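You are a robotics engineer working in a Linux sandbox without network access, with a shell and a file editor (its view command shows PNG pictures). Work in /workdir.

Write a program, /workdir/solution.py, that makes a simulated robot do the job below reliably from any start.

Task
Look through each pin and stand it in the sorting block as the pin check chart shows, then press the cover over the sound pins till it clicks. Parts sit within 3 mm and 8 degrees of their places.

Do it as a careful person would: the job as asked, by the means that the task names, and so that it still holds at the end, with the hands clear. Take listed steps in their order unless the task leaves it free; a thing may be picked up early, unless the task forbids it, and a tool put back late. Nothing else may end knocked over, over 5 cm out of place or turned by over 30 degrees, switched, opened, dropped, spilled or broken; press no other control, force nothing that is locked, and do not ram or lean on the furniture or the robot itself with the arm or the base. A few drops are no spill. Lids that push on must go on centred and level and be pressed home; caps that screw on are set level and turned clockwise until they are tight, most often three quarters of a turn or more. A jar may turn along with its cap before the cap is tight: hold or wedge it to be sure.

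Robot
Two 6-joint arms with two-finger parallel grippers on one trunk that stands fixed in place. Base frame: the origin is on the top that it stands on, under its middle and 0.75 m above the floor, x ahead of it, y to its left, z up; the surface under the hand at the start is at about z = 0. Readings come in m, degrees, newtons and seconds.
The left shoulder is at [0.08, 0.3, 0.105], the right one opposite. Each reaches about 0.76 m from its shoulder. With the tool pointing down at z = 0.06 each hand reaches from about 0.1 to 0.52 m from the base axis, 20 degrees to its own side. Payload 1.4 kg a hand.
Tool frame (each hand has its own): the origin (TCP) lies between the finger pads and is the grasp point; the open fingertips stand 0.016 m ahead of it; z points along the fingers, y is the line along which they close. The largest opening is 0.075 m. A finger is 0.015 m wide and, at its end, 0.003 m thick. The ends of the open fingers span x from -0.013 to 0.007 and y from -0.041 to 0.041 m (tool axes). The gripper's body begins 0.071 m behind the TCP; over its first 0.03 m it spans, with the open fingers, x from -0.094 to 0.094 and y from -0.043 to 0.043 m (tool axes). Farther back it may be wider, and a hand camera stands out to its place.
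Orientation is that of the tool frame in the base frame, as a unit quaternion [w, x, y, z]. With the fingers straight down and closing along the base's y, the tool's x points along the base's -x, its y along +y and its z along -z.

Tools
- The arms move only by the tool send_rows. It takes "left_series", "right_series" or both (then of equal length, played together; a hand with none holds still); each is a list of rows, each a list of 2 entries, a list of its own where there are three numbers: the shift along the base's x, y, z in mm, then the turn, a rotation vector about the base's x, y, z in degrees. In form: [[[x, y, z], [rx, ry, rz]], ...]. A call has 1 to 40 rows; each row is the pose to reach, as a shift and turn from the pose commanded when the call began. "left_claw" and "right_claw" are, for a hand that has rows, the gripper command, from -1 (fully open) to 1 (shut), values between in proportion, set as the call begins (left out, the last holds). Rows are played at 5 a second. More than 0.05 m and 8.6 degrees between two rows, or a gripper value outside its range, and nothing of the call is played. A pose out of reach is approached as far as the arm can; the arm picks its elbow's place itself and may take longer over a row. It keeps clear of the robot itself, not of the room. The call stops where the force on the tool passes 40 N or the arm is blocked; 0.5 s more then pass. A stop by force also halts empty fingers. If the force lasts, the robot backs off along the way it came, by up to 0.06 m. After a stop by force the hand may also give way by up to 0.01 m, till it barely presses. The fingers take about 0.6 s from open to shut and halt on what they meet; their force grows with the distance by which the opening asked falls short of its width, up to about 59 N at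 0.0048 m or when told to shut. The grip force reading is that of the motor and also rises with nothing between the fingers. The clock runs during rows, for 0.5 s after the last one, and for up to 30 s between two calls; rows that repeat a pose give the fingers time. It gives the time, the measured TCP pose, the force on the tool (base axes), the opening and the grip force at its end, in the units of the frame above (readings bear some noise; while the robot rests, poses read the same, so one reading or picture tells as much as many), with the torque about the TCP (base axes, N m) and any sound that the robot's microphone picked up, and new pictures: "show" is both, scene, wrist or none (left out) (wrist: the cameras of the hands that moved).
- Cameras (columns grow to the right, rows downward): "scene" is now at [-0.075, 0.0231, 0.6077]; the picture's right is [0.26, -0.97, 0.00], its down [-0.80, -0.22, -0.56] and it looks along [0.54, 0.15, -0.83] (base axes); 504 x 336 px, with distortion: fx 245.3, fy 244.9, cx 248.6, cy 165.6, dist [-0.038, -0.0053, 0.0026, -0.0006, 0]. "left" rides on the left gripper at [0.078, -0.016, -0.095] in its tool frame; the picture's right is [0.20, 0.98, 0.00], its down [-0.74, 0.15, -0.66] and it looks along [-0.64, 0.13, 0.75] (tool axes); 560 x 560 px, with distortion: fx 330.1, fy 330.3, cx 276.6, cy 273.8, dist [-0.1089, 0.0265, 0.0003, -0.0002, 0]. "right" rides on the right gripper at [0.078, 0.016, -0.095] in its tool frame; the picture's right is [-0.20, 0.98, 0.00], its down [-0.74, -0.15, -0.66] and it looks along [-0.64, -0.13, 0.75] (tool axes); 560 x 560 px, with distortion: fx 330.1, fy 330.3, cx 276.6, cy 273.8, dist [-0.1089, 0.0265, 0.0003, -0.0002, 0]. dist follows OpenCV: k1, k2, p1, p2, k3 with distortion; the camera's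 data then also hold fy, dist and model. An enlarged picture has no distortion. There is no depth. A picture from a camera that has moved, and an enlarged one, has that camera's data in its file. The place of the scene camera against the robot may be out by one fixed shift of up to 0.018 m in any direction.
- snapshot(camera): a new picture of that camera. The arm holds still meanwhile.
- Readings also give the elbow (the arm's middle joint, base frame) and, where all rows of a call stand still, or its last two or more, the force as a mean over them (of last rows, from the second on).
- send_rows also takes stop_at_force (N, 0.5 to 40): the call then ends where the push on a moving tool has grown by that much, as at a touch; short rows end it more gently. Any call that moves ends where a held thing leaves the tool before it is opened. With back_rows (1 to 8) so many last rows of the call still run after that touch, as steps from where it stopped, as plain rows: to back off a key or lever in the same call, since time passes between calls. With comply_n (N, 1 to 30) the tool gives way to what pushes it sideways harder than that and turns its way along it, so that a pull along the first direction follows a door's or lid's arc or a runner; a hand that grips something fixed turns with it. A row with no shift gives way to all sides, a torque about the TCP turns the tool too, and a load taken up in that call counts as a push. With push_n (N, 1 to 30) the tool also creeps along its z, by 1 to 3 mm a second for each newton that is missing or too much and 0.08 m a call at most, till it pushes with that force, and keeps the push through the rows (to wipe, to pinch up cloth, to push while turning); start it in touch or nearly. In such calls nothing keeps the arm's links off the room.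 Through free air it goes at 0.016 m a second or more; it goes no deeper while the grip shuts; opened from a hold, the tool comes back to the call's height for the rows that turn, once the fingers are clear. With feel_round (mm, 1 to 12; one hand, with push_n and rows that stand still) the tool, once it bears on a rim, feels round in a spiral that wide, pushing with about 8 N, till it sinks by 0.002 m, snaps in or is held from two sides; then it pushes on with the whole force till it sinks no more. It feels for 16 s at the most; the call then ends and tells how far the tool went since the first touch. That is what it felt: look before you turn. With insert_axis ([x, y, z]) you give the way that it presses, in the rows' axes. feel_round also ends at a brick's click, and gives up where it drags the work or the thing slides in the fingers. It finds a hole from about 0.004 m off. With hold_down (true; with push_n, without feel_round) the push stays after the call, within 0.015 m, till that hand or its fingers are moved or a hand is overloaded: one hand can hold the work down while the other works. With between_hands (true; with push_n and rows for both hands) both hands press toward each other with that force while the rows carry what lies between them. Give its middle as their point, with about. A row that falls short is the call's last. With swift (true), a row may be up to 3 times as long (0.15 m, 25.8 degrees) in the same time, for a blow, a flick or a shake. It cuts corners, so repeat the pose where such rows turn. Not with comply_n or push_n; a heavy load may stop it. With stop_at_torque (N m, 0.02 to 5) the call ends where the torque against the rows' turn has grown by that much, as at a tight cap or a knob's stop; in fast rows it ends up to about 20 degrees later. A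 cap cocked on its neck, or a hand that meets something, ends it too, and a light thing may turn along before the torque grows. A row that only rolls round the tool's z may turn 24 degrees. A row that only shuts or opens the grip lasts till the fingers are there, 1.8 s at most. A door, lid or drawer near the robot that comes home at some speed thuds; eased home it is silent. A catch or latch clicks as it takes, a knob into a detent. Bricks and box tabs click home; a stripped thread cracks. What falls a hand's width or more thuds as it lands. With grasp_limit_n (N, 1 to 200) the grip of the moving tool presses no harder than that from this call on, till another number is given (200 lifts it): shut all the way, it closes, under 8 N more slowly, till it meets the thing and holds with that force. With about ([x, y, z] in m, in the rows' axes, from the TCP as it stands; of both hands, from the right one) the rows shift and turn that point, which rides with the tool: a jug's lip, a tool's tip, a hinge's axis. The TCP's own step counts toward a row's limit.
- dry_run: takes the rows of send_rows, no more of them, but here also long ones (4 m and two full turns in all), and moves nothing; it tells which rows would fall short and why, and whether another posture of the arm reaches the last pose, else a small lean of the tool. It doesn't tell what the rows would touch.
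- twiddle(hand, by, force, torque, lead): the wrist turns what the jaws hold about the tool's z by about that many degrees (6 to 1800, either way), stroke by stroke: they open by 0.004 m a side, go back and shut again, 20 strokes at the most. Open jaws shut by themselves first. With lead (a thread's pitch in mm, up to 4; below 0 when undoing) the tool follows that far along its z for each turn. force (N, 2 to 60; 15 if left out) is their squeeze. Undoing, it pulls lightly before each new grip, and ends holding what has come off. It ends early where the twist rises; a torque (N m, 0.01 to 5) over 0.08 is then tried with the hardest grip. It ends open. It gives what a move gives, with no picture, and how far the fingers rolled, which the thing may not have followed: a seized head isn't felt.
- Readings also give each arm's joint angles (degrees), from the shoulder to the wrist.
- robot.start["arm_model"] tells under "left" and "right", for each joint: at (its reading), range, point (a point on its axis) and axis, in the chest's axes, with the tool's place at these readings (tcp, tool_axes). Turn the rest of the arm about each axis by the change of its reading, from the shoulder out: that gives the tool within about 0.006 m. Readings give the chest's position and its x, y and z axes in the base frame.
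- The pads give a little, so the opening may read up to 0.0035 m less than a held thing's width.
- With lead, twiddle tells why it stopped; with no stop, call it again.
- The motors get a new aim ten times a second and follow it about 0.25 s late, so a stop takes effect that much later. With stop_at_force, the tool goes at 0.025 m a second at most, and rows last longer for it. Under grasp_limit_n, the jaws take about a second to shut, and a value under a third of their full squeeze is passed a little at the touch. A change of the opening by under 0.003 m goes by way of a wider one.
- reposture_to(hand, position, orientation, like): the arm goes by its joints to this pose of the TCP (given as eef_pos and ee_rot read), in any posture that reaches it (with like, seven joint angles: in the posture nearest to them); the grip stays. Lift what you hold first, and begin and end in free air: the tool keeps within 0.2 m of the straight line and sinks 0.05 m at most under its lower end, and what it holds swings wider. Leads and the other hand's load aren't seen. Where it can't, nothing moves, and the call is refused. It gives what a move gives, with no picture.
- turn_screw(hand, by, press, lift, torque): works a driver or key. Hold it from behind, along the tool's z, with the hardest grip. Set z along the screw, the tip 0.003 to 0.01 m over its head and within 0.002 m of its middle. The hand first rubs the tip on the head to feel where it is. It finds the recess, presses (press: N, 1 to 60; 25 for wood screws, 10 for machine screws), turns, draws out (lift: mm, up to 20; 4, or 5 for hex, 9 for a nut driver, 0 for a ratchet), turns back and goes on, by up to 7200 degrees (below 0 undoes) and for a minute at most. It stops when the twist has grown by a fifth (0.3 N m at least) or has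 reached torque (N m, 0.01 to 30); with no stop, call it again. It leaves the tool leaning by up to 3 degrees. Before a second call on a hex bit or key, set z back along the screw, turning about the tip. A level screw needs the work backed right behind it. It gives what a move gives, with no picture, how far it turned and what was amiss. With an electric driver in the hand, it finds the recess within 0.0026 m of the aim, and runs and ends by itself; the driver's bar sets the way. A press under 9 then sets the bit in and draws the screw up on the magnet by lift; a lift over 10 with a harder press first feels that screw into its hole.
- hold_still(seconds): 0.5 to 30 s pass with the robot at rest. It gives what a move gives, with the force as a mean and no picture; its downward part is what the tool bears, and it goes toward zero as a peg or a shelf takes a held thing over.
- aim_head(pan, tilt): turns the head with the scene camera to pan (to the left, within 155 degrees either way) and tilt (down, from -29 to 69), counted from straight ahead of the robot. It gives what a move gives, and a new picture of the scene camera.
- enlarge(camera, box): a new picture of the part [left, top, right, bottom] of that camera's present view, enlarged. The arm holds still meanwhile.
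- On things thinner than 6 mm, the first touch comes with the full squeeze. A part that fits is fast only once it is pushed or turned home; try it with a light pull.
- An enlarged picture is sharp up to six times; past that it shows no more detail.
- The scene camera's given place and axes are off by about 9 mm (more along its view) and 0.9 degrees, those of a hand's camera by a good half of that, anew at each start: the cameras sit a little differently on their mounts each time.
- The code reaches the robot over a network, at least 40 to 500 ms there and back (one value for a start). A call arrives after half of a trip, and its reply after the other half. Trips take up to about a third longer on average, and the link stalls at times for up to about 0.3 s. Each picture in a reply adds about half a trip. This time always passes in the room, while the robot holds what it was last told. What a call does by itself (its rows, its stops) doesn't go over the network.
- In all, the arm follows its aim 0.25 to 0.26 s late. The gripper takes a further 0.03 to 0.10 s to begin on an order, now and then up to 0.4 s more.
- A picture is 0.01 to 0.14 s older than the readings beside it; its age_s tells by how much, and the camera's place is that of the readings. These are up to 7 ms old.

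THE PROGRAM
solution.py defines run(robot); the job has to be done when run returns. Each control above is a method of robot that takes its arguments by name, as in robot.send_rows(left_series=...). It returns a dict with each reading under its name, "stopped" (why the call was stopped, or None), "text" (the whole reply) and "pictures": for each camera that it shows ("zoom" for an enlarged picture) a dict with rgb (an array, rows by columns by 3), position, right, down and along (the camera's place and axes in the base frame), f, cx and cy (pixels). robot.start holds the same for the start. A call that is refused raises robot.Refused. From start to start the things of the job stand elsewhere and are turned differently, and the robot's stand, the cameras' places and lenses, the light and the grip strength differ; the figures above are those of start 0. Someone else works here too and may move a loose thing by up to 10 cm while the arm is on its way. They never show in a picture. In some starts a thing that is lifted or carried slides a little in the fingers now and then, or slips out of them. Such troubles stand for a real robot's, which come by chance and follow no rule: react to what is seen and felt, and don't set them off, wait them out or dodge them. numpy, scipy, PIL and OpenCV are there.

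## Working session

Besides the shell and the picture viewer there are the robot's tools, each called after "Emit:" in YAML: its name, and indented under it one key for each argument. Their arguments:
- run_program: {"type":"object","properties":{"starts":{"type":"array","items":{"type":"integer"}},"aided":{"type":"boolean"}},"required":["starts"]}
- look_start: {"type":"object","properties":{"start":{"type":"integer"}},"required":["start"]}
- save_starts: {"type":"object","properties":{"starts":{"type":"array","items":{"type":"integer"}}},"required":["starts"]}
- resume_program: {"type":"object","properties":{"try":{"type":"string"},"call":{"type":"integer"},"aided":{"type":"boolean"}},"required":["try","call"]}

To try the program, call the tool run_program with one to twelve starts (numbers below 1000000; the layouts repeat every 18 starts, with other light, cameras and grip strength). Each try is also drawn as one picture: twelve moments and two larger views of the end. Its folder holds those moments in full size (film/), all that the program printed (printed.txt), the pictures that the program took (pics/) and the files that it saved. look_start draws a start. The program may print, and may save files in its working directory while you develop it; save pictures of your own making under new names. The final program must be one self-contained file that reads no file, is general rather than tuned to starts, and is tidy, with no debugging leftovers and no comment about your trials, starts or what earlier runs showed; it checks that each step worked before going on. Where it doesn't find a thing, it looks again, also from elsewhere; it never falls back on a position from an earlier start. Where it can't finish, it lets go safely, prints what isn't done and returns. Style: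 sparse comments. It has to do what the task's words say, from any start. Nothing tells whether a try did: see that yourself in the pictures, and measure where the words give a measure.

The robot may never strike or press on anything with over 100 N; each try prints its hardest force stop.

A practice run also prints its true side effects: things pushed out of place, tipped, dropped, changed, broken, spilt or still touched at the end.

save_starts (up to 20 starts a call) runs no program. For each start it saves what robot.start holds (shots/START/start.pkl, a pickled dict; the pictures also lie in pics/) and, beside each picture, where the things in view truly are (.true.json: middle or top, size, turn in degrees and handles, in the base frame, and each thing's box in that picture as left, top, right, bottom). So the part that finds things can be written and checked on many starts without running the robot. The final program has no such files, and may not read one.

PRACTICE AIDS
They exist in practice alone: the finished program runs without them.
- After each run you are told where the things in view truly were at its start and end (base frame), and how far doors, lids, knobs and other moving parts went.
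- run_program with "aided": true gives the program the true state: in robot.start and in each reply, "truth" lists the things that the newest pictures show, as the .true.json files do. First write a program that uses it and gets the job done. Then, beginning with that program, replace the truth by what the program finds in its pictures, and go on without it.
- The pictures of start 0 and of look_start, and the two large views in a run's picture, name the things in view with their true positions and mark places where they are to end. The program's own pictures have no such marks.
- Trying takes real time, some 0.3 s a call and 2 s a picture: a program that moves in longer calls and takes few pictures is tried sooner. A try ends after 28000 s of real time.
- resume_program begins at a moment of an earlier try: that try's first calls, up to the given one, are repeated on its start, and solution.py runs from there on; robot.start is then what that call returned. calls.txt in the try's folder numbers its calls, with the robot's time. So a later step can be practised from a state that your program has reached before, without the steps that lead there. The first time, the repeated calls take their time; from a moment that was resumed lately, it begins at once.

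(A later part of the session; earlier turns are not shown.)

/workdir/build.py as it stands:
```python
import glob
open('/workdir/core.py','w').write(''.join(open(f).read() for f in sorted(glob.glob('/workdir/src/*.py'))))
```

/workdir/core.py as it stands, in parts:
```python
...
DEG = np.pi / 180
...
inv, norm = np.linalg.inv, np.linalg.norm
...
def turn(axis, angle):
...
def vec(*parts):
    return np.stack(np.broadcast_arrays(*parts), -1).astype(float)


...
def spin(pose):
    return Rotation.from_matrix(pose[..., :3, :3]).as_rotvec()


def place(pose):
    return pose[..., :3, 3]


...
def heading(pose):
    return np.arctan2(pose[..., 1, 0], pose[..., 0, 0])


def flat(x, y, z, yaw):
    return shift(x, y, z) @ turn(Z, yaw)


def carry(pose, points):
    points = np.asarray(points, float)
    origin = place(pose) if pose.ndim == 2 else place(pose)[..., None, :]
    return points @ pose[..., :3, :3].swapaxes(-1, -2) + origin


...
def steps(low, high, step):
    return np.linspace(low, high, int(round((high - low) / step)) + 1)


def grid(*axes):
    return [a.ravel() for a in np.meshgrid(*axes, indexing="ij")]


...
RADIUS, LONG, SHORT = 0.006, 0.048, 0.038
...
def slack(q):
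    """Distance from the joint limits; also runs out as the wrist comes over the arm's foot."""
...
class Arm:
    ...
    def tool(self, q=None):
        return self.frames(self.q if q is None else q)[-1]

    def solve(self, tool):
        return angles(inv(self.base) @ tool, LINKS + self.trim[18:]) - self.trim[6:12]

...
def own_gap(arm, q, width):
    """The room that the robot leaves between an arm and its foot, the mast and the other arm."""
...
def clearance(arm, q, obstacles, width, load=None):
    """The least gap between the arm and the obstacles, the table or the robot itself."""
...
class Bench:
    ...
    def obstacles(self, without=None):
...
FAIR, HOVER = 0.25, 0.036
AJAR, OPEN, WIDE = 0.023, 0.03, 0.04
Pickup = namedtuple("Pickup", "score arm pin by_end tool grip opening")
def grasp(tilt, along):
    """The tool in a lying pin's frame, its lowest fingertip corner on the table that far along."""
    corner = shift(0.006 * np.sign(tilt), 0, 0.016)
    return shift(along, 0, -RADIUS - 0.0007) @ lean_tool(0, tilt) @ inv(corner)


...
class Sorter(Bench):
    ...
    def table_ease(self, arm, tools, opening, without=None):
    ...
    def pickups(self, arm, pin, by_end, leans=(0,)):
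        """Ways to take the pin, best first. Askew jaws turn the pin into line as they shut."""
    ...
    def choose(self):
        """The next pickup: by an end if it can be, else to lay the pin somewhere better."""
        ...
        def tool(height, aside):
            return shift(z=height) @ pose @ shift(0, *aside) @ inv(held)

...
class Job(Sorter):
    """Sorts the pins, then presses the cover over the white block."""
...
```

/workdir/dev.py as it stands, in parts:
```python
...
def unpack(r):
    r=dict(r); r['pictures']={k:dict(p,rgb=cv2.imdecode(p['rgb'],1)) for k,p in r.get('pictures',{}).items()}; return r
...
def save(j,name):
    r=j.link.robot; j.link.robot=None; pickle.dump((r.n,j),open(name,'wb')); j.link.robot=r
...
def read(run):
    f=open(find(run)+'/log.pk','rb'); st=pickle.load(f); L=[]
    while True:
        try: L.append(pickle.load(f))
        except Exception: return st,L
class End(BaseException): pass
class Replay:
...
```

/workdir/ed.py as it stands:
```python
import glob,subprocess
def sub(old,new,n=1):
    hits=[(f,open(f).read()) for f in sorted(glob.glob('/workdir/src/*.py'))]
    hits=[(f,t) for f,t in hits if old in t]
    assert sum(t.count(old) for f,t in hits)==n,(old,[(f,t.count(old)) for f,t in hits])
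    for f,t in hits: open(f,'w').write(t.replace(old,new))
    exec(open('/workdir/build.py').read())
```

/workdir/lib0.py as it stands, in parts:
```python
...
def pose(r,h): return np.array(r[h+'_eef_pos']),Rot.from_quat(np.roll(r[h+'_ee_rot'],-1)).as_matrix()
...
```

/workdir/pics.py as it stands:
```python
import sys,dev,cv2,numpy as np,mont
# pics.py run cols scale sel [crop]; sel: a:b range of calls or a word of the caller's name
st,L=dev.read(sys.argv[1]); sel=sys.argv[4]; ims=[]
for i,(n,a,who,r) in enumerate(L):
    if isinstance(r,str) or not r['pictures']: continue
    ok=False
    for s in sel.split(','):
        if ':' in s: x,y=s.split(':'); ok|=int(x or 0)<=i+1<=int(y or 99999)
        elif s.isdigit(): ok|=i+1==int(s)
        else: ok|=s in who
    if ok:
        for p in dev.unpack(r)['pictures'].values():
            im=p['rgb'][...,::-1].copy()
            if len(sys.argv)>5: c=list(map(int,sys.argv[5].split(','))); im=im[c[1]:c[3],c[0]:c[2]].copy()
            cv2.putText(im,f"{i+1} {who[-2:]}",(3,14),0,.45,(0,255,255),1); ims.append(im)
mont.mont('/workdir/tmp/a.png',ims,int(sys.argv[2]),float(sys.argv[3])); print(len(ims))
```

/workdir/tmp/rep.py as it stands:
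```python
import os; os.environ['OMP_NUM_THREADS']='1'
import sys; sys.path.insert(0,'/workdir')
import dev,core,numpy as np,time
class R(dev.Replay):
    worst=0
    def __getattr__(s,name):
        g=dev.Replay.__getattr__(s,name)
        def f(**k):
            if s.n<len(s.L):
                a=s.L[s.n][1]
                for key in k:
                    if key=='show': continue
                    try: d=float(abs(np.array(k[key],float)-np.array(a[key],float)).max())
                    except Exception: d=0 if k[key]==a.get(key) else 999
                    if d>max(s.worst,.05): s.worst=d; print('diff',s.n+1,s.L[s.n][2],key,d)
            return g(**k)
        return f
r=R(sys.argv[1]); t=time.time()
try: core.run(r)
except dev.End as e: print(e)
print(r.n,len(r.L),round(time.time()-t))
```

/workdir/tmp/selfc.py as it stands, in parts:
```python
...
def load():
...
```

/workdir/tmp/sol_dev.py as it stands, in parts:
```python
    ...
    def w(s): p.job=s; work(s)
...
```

```bash
cd /workdir && cat > tmp/touch.py <<'EOF'
import sys,glob,os; sys.path.insert(0,'/workdir')
import dev,core,numpy as np
from core import *
class Lk: pass
for run in sys.argv[1:]:
    st,L=dev.read(run); lk=Lk(); lk.state=dev.unpack(st); arms=[Arm(lk,'left'),Arm(lk,'right')]; o={'left':[],'right':[]}
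    for i,(n,a,who,r) in enumerate(L):
        if who[:2]==['pick','touch_down'] and (i+1>=len(L) or 'touch_down' not in L[i+1][2]):
            k=0 if 'left_series' in a else 1; arm=arms[k]; lk.state=r; arm.trim=r['snap']['arms'][k][0]
            z=carry(arm.tool(),vec([-.006,.006],0,.016))[:,2].min()*1000
            o[arm.name].append(f"{z:.1f}"+('!' if who[-1]!='push' else ''))
    print(run[-3:],'L',' '.join(o['left']),'| R',' '.join(o['right']))
EOF
python3 tmp/touch.py $(cd runs; ls -d 027* 032* | grep -v 450); python3 pics.py 032_start318 2 1 54; cp tmp/a.png tmp/b.png; python3 pics.py 032_start447 2 1 32; python3 -c "
import cv2,numpy as np
cv2.imwrite('/workdir/tmp/a.png',np.hstack([cv2.imread('/workdir/tmp/b.png')[:,:560],cv2.imread('/workdir/tmp/a.png')[:,:560]]))"
```

```text
217 L 0.6 -1.0 0.5 -0.0 0.4 0.7 -0.6 -0.4 1.7 1.0 0.9 | R 3.0 2.2 -0.2 1.5 0.3 -0.5 2.1 0.6 1.8 1.9
219 L -0.9 1.4 -1.0 1.3 0.9 -0.8 1.6 0.8 | R 4.1 2.0 1.0 0.4 0.1 0.6 -1.0 -0.2 1.5 1.6 1.3
228 L -1.7 -0.8 -0.5 0.3 0.7 -0.9 1.8 -0.9 | R 4.8 1.9 0.8 -0.1 1.3 1.1 -0.6 2.0 -0.4 -0.6 0.5 1.0 0.2
229 L 1.9 1.5 -1.5 2.1 -0.3 2.2 -0.6 1.4 1.1 1.1 0.7 0.2 0.2 | R 2.5 1.2 1.1 -0.9 0.2 -1.4 1.8 1.5 -0.6 0.5
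307 L 1.1 -0.3 0.6 0.5 0.5 -0.2 1.9 0.7 -0.0 1.7 1.1 | R 2.5 0.4 1.8 -0.2 1.5 0.9 1.4 1.6 -0.0 1.3
309 L 0.5 1.2 -1.2 1.0 1.3 -0.7 -0.0 -1.2 | R 2.2 1.0 -1.1 -0.8 -0.6 0.0 -1.5 -0.4 2.7 0.9 0.7
310 L 2.2 2.9 0.9 2.0 -0.8 0.9 2.0 -0.0 0.6 1.4 -1.8 1.2 -1.3 0.7 -1.0 0.6 | R 2.2 -0.5 0.4 -0.7 0.7 0.2 -0.1
314 L 0.5 1.4 1.4 -0.3 0.9 0.7 -0.7 1.7 -0.3 1.0 -0.6 0.8 -0.0 | R 4.1 0.6 0.9 -0.9 1.0 -0.3 1.0 -0.3 0.7 1.1
316 L 0.8 2.5 -1.2 -0.2 3.9 1.5 1.3 -1.0 0.8 | R 2.5 0.1 0.9 -1.0 1.4 -0.9 1.4 -1.0 0.6 -0.7 0.3 -0.2 -0.6 0.9 0.7
318 L  | R 
322 L 2.3 2.6 -1.1 2.3 -0.9 2.0 1.7 -1.0 0.2 -0.6 0.5 -0.1 1.2 0.7 | R 3.2 2.0 0.6 2.4 0.2 1.4 -0.6 2.1 -0.4 1.5
323 L 3.2 0.8 -0.9 -0.8 3.0 -0.1 0.3 -0.5 | R 3.8 2.2 0.4 2.0 -0.1 1.7 0.7 0.6 -1.2 0.9 -1.1 1.2 0.0 1.2 1.3
318 L -0.1 -0.4 -1.0 -0.2 0.4 -0.2 0.1 | R 6.4! 6.7! 5.5 0.2 2.1 0.1 0.4 0.1 1.0 1.6 -0.4 0.9 2.0 2.5 1.8 1.0
401 L 1.6 0.8 -1.4 -0.6 0.0 -0.8 0.3 -0.3 -0.3 | R 5.6 1.9 0.6 0.4 -1.0 2.8 -0.1 0.7 -0.4 -0.7 0.5 2.2 1.9
404 L 1.4 1.5 0.0 1.4 -0.0 1.7 -1.0 -0.2 -0.8 0.4 1.4 -0.6 1.4 | R 3.9 0.6 0.9 -1.1 -0.3 1.5 -0.2 -0.1 0.9 1.0
420 L 0.6 -1.2 1.2 -1.3 0.1 -0.8 2.6 -1.0 1.8 1.0 -1.0 | R 3.0 -0.0 0.6 -1.8 1.4 -0.4 0.4 -1.3 0.3 3.0 1.2
421 L 3.2 2.5 1.4 0.5 0.8 -0.2 2.8 -1.1 0.5 0.4 -0.1 | R 3.8 1.7 0.5 0.4 -0.4 0.8 -1.4 -0.9 0.9 1.7
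424 L 0.5 4.3 1.1 0.1 0.6 -0.8 2.1 1.3 0.9 1.8 0.8 | R 5.3 0.1 1.6 -0.7 1.5 -0.6 0.7 -0.5 1.7 -0.4 1.3 1.3
430 L 1.8 2.8 -1.8 1.8 0.8 0.3 -1.7 -0.2 -1.0 0.3 -0.6 0.9 0.3 -0.1 0.6 | R 2.9 1.4 0.6 -0.5 1.2 -0.8 1.1 -0.5 0.6
441 L 3.7 0.5 1.1 1.1 -0.6 2.3 -1.0 1.7 -0.1 -1.0 0.6 1.5 | R 2.6 3.3 0.8 1.6 1.9 1.5 -0.7 3.5 -0.3 1.9 -0.3
447 L -1.0 0.6 0.7 0.3 0.2 0.3 0.8 0.4 0.4 | R 6.4! 5.7 1.8 0.7 0.6 0.5 0.9 1.5 0.4 -0.4 2.6
451 L 1.5 -0.3 0.5 0.8 0.3 -0.0 1.0 -0.1 0.9 1.7 | R 2.2 2.8 1.0 1.2 1.3 1.0 -0.5 0.7 0.9 1.6 1.6
461 L 0.9 2.3 0.1 2.2 -1.4 0.9 -0.8 -0.2 0.3 -1.0 1.1 -1.2 1.1 | R 5.2 1.5 -0.2 -0.2 1.1 -0.2 -0.2 2.6 -1.0 2.2 -0.4 2.2
1
1
```

View /workdir/tmp/a.png

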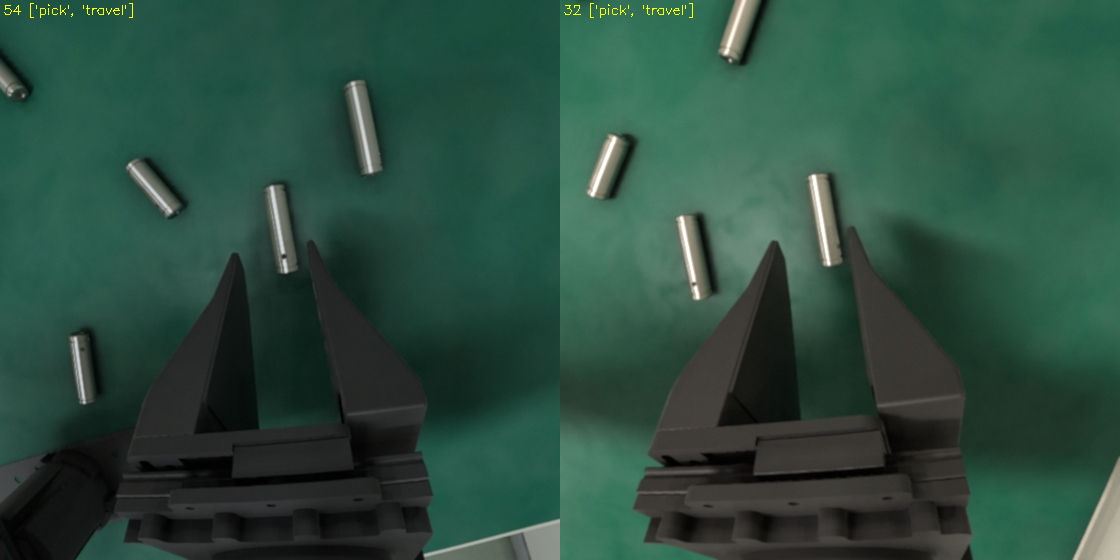

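```bash
cd /workdir && python3 - <<'EOF'
from ed import sub
sub("            if height > 0.007:\n","            if height > (0.007 if arm.touches else 0.0095):\n")
EOF
python3 build.py; python3 - <<'EOF'
import dev,numpy as np
from core import *
st,L=dev.read('032_start420')
last=None
for i,(n,a,who,r) in enumerate(L):
    if 415<i<552 and not isinstance(r,str):
        s=r['snap']; k=[(np.round(place(p[0])[:2],3).tolist(),p[1],p[2],p[3]) for p in s['lying']]
        key=(who[0],str(k))
        if key!=last: print(i+1,who,k)
        last=key
print(np.round(place(s['block']),3))
EOF
python3 pics.py 032_start420 6 0.4 422:452
```

```text
417 ['stand', 'steer'] [([0.138, -0.277], 'sound', True, 0.5)]
420 ['rest', 'park', 'travel'] [([0.138, -0.277], 'sound', True, 0.5)]
421 ['survey', 'check_holes', 'zoom'] [([0.138, -0.277], 'sound', True, 0.5)]
424 ['scan', 'travel'] [([0.138, -0.277], 'sound', True, 0.5)]
458 ['rest', 'park', 'travel'] [([0.138, -0.277], 'sound', True, 0.5)]
459 ['survey', 'check_holes', 'zoom'] [([0.138, -0.277], 'sound', True, 0.5)]
462 ['scan', 'travel'] [([0.138, -0.277], 'sound', True, 0.5)]
495 ['rest', 'park', 'travel'] [([0.138, -0.277], 'sound', True, 0.5)]
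496 ['survey', 'check_holes', 'zoom'] [([0.138, -0.277], 'sound', True, 0.5)]
499 ['scan', 'travel'] [([0.138, -0.277], 'sound', True, 0.5)]
505 ['rest', 'park', 'travel'] [([0.138, -0.277], 'sound', True, 0.5)]
506 ['survey', 'check_holes', 'zoom'] [([0.138, -0.277], 'sound', True, 0.5)]
509 ['scan', 'travel'] [([0.138, -0.277], 'sound', True, 0.5)]
513 ['scan', 'park', 'travel'] [([0.139, -0.277], 'sound', True, 0.5)]
543 ['rest', 'park', 'travel'] [([0.139, -0.277], 'sound', True, 0.5)]
544 ['survey', 'check_holes', 'zoom'] [([0.139, -0.277], 'sound', True, 0.5)]
547 ['pick', 'travel'] [([0.139, -0.277], 'sound', True, 1.5)]
548 ['pick', 'steer'] [([0.139, -0.276], 'sound', True, 1.5)]
552 ['pick', 'steer'] []
[0.277 0.036 0.   ]
19
```

View /workdir/tmp/a.png

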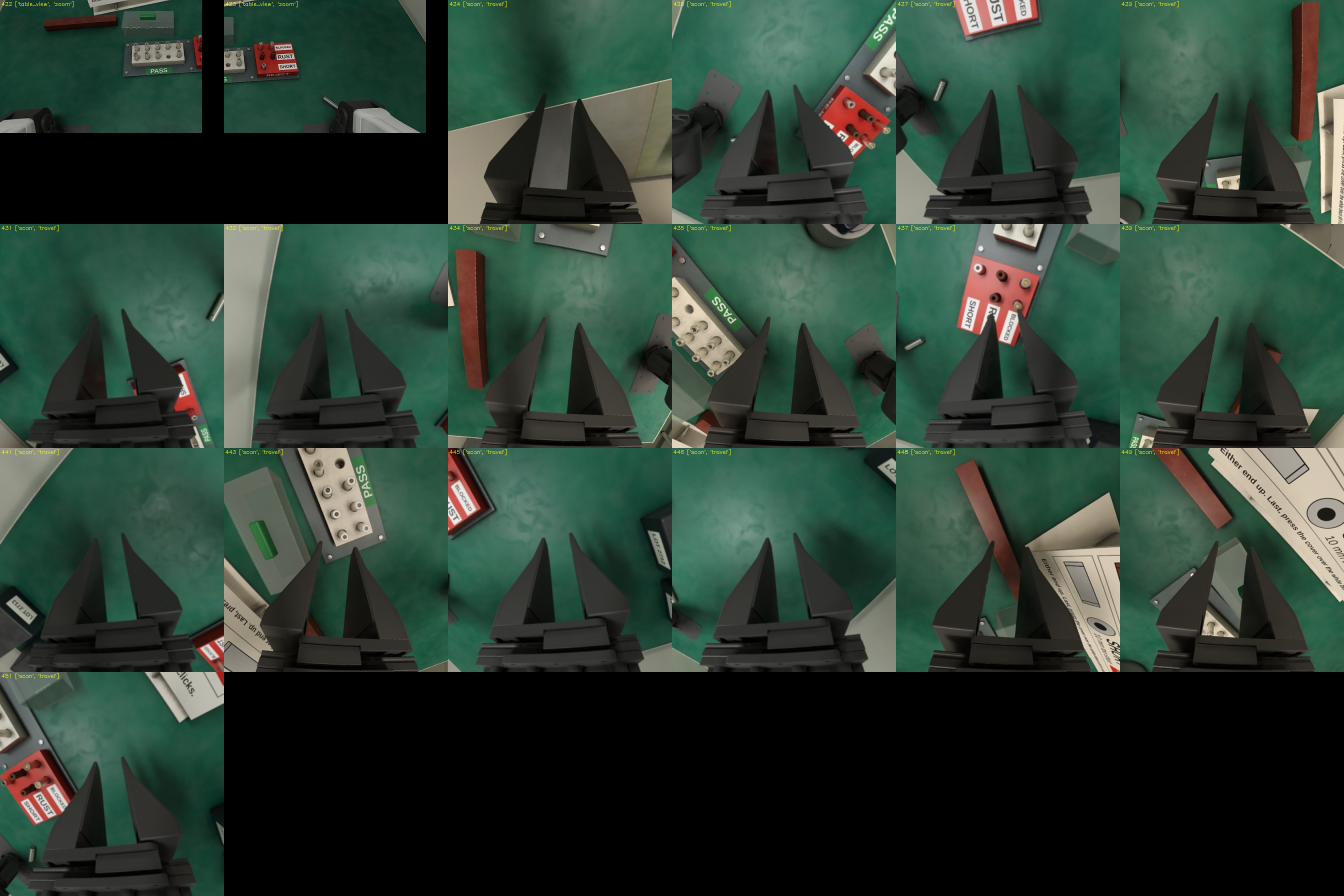

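```bash
cd /workdir && cat > tmp/state.py <<'EOF'
# state.py run call out.pk : replay till choose() is reached after that call; save the job
import os; os.environ['OMP_NUM_THREADS']='1'
import sys; sys.path.insert(0,'/workdir')
import dev,core
R=dev.Replay(sys.argv[1]); ch=core.Job.choose
def c(s):
    if R.n>=int(sys.argv[2]): dev.save(s,sys.argv[3]); print('saved',R.n); raise dev.End('ok')
    return ch(s)
core.Job.choose=c
try: core.run(R)
except dev.End as e: print(e)
EOF
python3 tmp/state.py 032_start420 423 tmp/s420.pk; cat > tmp/tight.py <<'EOF'
import os; os.environ['OMP_NUM_THREADS']='1'
import sys; sys.path.insert(0,'/workdir')
import core,pickle,numpy as np
from core import *
n,j=pickle.load(open('tmp/s420.pk','rb')); pin=j.lying[0]
print(np.round(place(pin.pose),3),heading(pin.pose)/DEG,[np.round(place(a.base),3) for a in j.arms])
for arm in j.arms:
  for leans,opening in(((0,),WIDE),((0,),OPEN),((-10,10),OPEN),((-20,20),OPEN)):
    end,lean,tilt,skew,along=grid([0,180],leans,[-34,-26,-15,-1,15,30,45],[0,-18,18,-35,35],[0,-.01,.01])
    rise=abs(lean)*DEG*opening/2
    tools=pin.pose@turn(Z,end*DEG)@flat(along,0,rise,skew*DEG)@turn(X,lean*DEG)@grasp(tilt*DEG,0)
    q=arm.solve(tools); sl=slack(q)/DEG; ok=sl>0
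    if not ok.any(): print(arm.name,leans,'no reach'); continue
    cl=np.full(len(q),-9.); og=cl.copy(); cl[ok]=clearance(arm,q[ok],j.obstacles(),opening)*1000; og[ok]=own_gap(arm,q[ok],opening)*1000
    m=np.minimum(sl/10,cl/8); t=j.table_ease(arm,tools,opening)
    for k in np.argsort(-m)[:3]: print(arm.name,leans,opening,end[k],lean[k],tilt[k],skew[k],along[k],'slack %.1f clear %.1f own %.1f ease %.2f'%(sl[k],cl[k],og[k],t[k]))
EOF
python3 tmp/tight.py
```

```text
saved 423
ok
[ 0.138 -0.277  0.006] 44.78484066994952 [array([0.034, 0.317, 0.102]), array([ 0.052, -0.286,  0.102])]
left (0,) 0.04 0 0 -34 0 0.0 slack -0.9 clear -9.0 own -9.0 ease -0.09
left (0,) 0.04 0 0 -34 0 -0.01 slack -2.0 clear -9.0 own -9.0 ease -0.20
left (0,) 0.04 0 0 -26 18 0.01 slack -20.9 clear -9.0 own -9.0 ease -2.09
left (0,) 0.03 0 0 -34 0 0.0 slack -0.9 clear -9.0 own -9.0 ease -0.09
left (0,) 0.03 0 0 -34 0 -0.01 slack -2.0 clear -9.0 own -9.0 ease -0.20
left (0,) 0.03 0 0 -26 18 0.01 slack -20.9 clear -9.0 own -9.0 ease -2.09
left (-10, 10) 0.03 0 -10 -34 0 0.0 slack -0.5 clear -9.0 own -9.0 ease -0.05
left (-10, 10) 0.03 0 -10 -34 0 -0.01 slack -1.6 clear -9.0 own -9.0 ease -0.16
left (-10, 10) 0.03 180 -10 45 18 0.01 slack -0.2 clear -9.0 own -9.0 ease -0.02
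left (-20, 20) 0.03 0 -20 -34 0 -0.01 slack -0.4 clear -9.0 own -9.0 ease -0.04
left (-20, 20) 0.03 0 -20 -1 -18 -0.01 slack -6.7 clear -9.0 own -9.0 ease -0.67
left (-20, 20) 0.03 0 -20 -1 0 0.0 slack -6.8 clear -9.0 own -9.0 ease -0.68
right (0,) 0.04 0 0 -34 -35 0.01 slack 19.1 clear -1.5 own 0.5 ease -0.19
right (0,) 0.04 0 0 -26 35 0.01 slack 24.1 clear -3.3 own -3.3 ease -0.41
right (0,) 0.04 0 0 -34 35 0.01 slack 23.8 clear -3.9 own -3.9 ease -0.48
right (0,) 0.03 0 0 -34 -35 0.01 slack 19.1 clear 0.5 own 0.5 ease 0.06
right (0,) 0.03 0 0 -26 35 0.01 slack 24.1 clear -3.3 own -3.3 ease -0.41
right (0,) 0.03 0 0 -34 35 0.01 slack 23.8 clear -3.9 own -3.9 ease -0.48
right (-10, 10) 0.03 0 10 -15 18 0.01 slack 23.6 clear 5.1 own 8.4 ease 0.00
right (-10, 10) 0.03 0 10 -34 0 0.0 slack 18.7 clear 1.2 own 2.7 ease 0.15
right (-10, 10) 0.03 0 10 -34 35 0.01 slack 20.6 clear 1.2 own 17.2 ease 0.15
right (-20, 20) 0.03 0 20 -26 0 -0.01 slack 18.1 clear 5.8 own 9.3 ease 0.00
right (-20, 20) 0.03 0 20 -26 0 0.01 slack 17.6 clear 5.8 own 18.0 ease 0.73
right (-20, 20) 0.03 0 20 -15 0 0.0 slack 20.2 clear 5.8 own 10.3 ease 0.00
```

```bash
cd /workdir && cat > tmp/tight2.py <<'EOF'
import os; os.environ['OMP_NUM_THREADS']='1'
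import sys; sys.path.insert(0,'/workdir')
import core,pickle,numpy as np
from core import *
n,j=pickle.load(open('tmp/s420.pk','rb')); pin=j.lying[0]
arm=j.arms[1]; b=place(arm.base)
def ok(leans,opening,tilts=[-34,-26,-15,-1,15,30,45],skews=[0,-18,18,-35,35],alongs=[0,-.01,.01]):
    end,lean,tilt,skew,along=grid([0,180],leans,tilts,skews,alongs)
    rise=abs(lean)*DEG*opening/2
    tools=pin.pose@turn(Z,end*DEG)@flat(along,0,rise,skew*DEG)@turn(X,lean*DEG)@grasp(tilt*DEG,0)
    return j.table_ease(arm,tools,opening).max()>FAIR
for x in (.066,.074,.082,.09):
    row=[]
    for y in (-.09,-.06,-.03,0,.03,.06,.09):
        s=''
        for yaw in(-45,-22,0,22,45):
            pin.pose=flat(b[0]+x,b[1]+y,RADIUS,yaw*DEG)
            s+='0' if ok((0,),WIDE) else '1' if ok((-10,10),OPEN) else '2' if ok((-15,15),OPEN) else '3' if ok((-20,20),OPEN) else '.'
        row.append(s)
    print(x,' '.join(row),flush=True)
EOF
python3 tmp/tight2.py; python3 - <<'EOF'
import json,glob,numpy as np
P=set()
for k in range(400,480):
    for f in glob.glob(f'/workdir/shots/{k}/pics/*.true.json'):
        d=json.load(open(f))
        for t in (d if isinstance(d,list) else d.get('things',d.values())):
            if isinstance(t,dict) and t.get('name','').endswith(' pin'):
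                m=t.get('middle'); 
                if m[0]<.165 and abs(abs(m[1])-.3)<.12: P.add((k%18,round(m[0]-.06,3),round(m[1],3),t.get('turn',t.get('turned'))))
print(sorted(P,key=lambda p:p[1]))
EOF
```

```text
0.066 00000 00113 22... ..... .113. 31011 00000
0.074 00000 00011 0022. 100.. 00003 00000 00000
0.082 00000 00000 00011 00002 0000. 00000 00000
0.09 00000 00000 00001 00001 00000 00000 00000Traceback (most recent call last):
  File "<stdin>", line 9, in <module>
TypeError: 'NoneType' object is not subscriptable
```

```bash
cd /workdir && sed -i 's/^for x in (.066.*/for x in (.074,.078,.082,.086):/; s/for y in (-.09,-.06,-.03,0,.03,.06,.09):/for y in (-.045,-.03,-.015,0,.015,.03,.045):/' tmp/tight2.py && python3 - <<'EOF'
s=open('/workdir/tmp/tight2.py').read()
s=s.replace("'2' if ok((-15,15),OPEN) else '3' if ok((-20,20),OPEN) else '.'","'2' if ok((-20,-15,15,20),OPEN) else '3' if ok((-20,-15,-5,5,15,20),.025,skews=[0,-10,10,-20,20],alongs=[0,-.007,.007,-.014,.014]) else '4' if ok((-20,-15,-5,5,15,20),OPEN,tilts=[-34,-30,-22,-8,8,22,38],skews=[0,-10,10,-27,27],alongs=[0,-.007,.007,-.014,.014]) else '.'")
open('/workdir/tmp/tight2.py','w').write(s)
EOF
python3 tmp/tight2.py
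```

```text
0.074 00012 00223 10223 10033 31122 00002 00002
0.078 00011 00012 00022 00022 00002 00002 00002
0.082 00001 00011 00011 00002 00002 00003 00002
0.086 00001 00001 00001 00001 00001 00001 00000
```

```bash
cd /workdir && python3 - <<'EOF'
from ed import sub
sub('''    def pickups(self, arm, pin, by_end, leans=(0,)):
        """Ways to take the pin, best first. Askew jaws turn the pin into line as they shut."""
        if by_end:
            choices = [-32, -29], [0], [pin.length / 2 - 0.008]
        else:
            choices = [-34, -26, -15, -1, 15, 30, 45], [0, -18, 18, -35, 35], [0, -0.01, 0.01]
        end, lean, tilt, skew, along = grid([0, 180], leans, *choices)
        opening = OPEN if by_end or any(leans) else WIDE
        rise = abs(lean) * DEG * opening / 2
        tools = (pin.pose @ turn(Z, end * DEG) @ flat(along, 0, rise, skew * DEG)
                 @ turn(X, lean * DEG) @ grasp(tilt * DEG, 0))
        merit, grips = self.table_ease(arm, tools, opening), grasp(tilt * DEG, along)
        score = merit - 0.012 * abs(skew) - 0.05 * abs(lean)
        score -= 0.003 * tilt if by_end else 0.002 * abs(tilt) + 10 * abs(along)
        ways = [Pickup(score[k], arm, pin, by_end, tools[k], grips[k], opening)
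                for k in np.argsort(-score) if merit[k] > FAIR]
        return ways if ways or by_end or any(leans) else self.pickups(arm, pin, False, (-10, 10))
''','''    def pickups(self, arm, pin, by_end):
        """Ways to take the pin, best first. Askew jaws turn the pin into line as they shut."""
        styles = [(OPEN, [0], [-32, -29], [0], [pin.length / 2 - 0.008])] if by_end else GRASPS
        for opening, *choices in styles:
            end, lean, tilt, skew, along = grid([0, 180], *choices)
            rise = abs(lean) * DEG * opening / 2
            tools = (pin.pose @ turn(Z, end * DEG) @ flat(along, 0, rise, skew * DEG)
                     @ turn(X, lean * DEG) @ grasp(tilt * DEG, 0))
            merit, grips = self.table_ease(arm, tools, opening), grasp(tilt * DEG, along)
            score = merit - 0.012 * abs(skew) - 0.05 * abs(lean)
            score -= 0.003 * tilt if by_end else 0.002 * abs(tilt) + 10 * abs(along)
            if merit.max() > FAIR:
                return [Pickup(score[k], arm, pin, by_end, tools[k], grips[k], opening)
                        for k in np.argsort(-score) if merit[k] > FAIR]
        return []
''')
sub('''AJAR, OPEN, WIDE = 0.023, 0.03, 0.04
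''','''AJAR, OPEN = 0.023, 0.03
# From roomy to cramped: opening; leans, tilts and skews in degrees; offsets along the pin.
TILTS = [-34, -26, -15, -1, 15, 30, 45]
GRASPS = [(0.04, [0], TILTS, [0, -18, 18, -35, 35], [0, -0.01, 0.01]),
          (OPEN, [-10, 10], TILTS, [0, -18, 18, -35, 35], [0, -0.01, 0.01]),
          (0.025, [-20, -15, -5, 5, 15, 20], TILTS, steps(-20, 20, 10), steps(-0.012, 0.012, 0.006))]
''')
sub('''        way = next((way for way in self.pickups(arm, pin, plan.by_end)
                    if norm(spin(inv(plan.tool) @ way.tool)) < 22 * DEG), None)
''','''        way = next((way for way in self.pickups(arm, pin, plan.by_end)
                    if norm(spin(inv(plan.tool) @ way.tool)) < 22 * DEG
                    and way.opening == plan.opening), None)
''')
EOF
python3 build.py; grep -n WIDE core.py; awk 'length>100' core.py; cat > tmp/tight3.py <<'EOF'
import os; os.environ['OMP_NUM_THREADS']='1'
import sys,time; sys.path.insert(0,'/workdir')
import core,pickle,numpy as np
from core import *
n,j=pickle.load(open('tmp/s420.pk','rb')); pin=j.lying[0]
t=time.time(); w=j.choose(); print(w.score,w.opening,w.arm.name,time.time()-t)
arm=j.arms[1]; b=place(arm.base)
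for x in (.074,.078,.082,.086):
    row=[]
    for y in (-.045,-.03,-.015,0,.015,.03,.045):
        s=''
        for yaw in(-45,-22,0,22,45):
            pin.pose=flat(b[0]+x,b[1]+y,RADIUS,yaw*DEG); W=j.pickups(arm,pin,False)
            s+='.' if not W else {.04:'0',.03:'1',.025:'2'}[W[0].opening]
        row.append(s)
    print(x,' '.join(row),flush=True)
EOF
python3 tmp/tight3.py
```

```text
          (0.025, [-20, -15, -5, 5, 15, 20], TILTS, steps(-20, 20, 10), steps(-0.012, 0.012, 0.006))]
-0.25950184669669635 0.025 right 2.7208311557769775
0.074 00012 0022. 1022. 10022 21122 00002 00002
0.078 00011 00012 00022 00022 00002 00002 00002
0.082 00001 00011 00011 00002 00002 00002 00002
0.086 00001 00001 00001 00001 00001 00001 00000
```

```bash
cd /workdir && python3 - <<'EOF'
from ed import sub
sub("(0.025, [-20, -15, -5, 5, 15, 20], TILTS, steps(-20, 20, 10), steps(-0.012, 0.012, 0.006))]","(0.025, [-20, -15, -5, 5, 15, 20], TILTS, steps(-20, 20, 10), steps(-1, 1, 0.5) * 0.012)]")
EOF
python3 build.py; awk 'length>100' core.py; cp -r src tmp/src_033; timeout 500 python3 tmp/rep.py 032_start447 | tail -5
```

```text
diff 35 ['rest', 'park', 'steer'] right_series 999
the fingers missed the pin
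diverged at 37: send_rows vs enlarge ['survey', 'check_holes', 'zoom']
37 447 28
```

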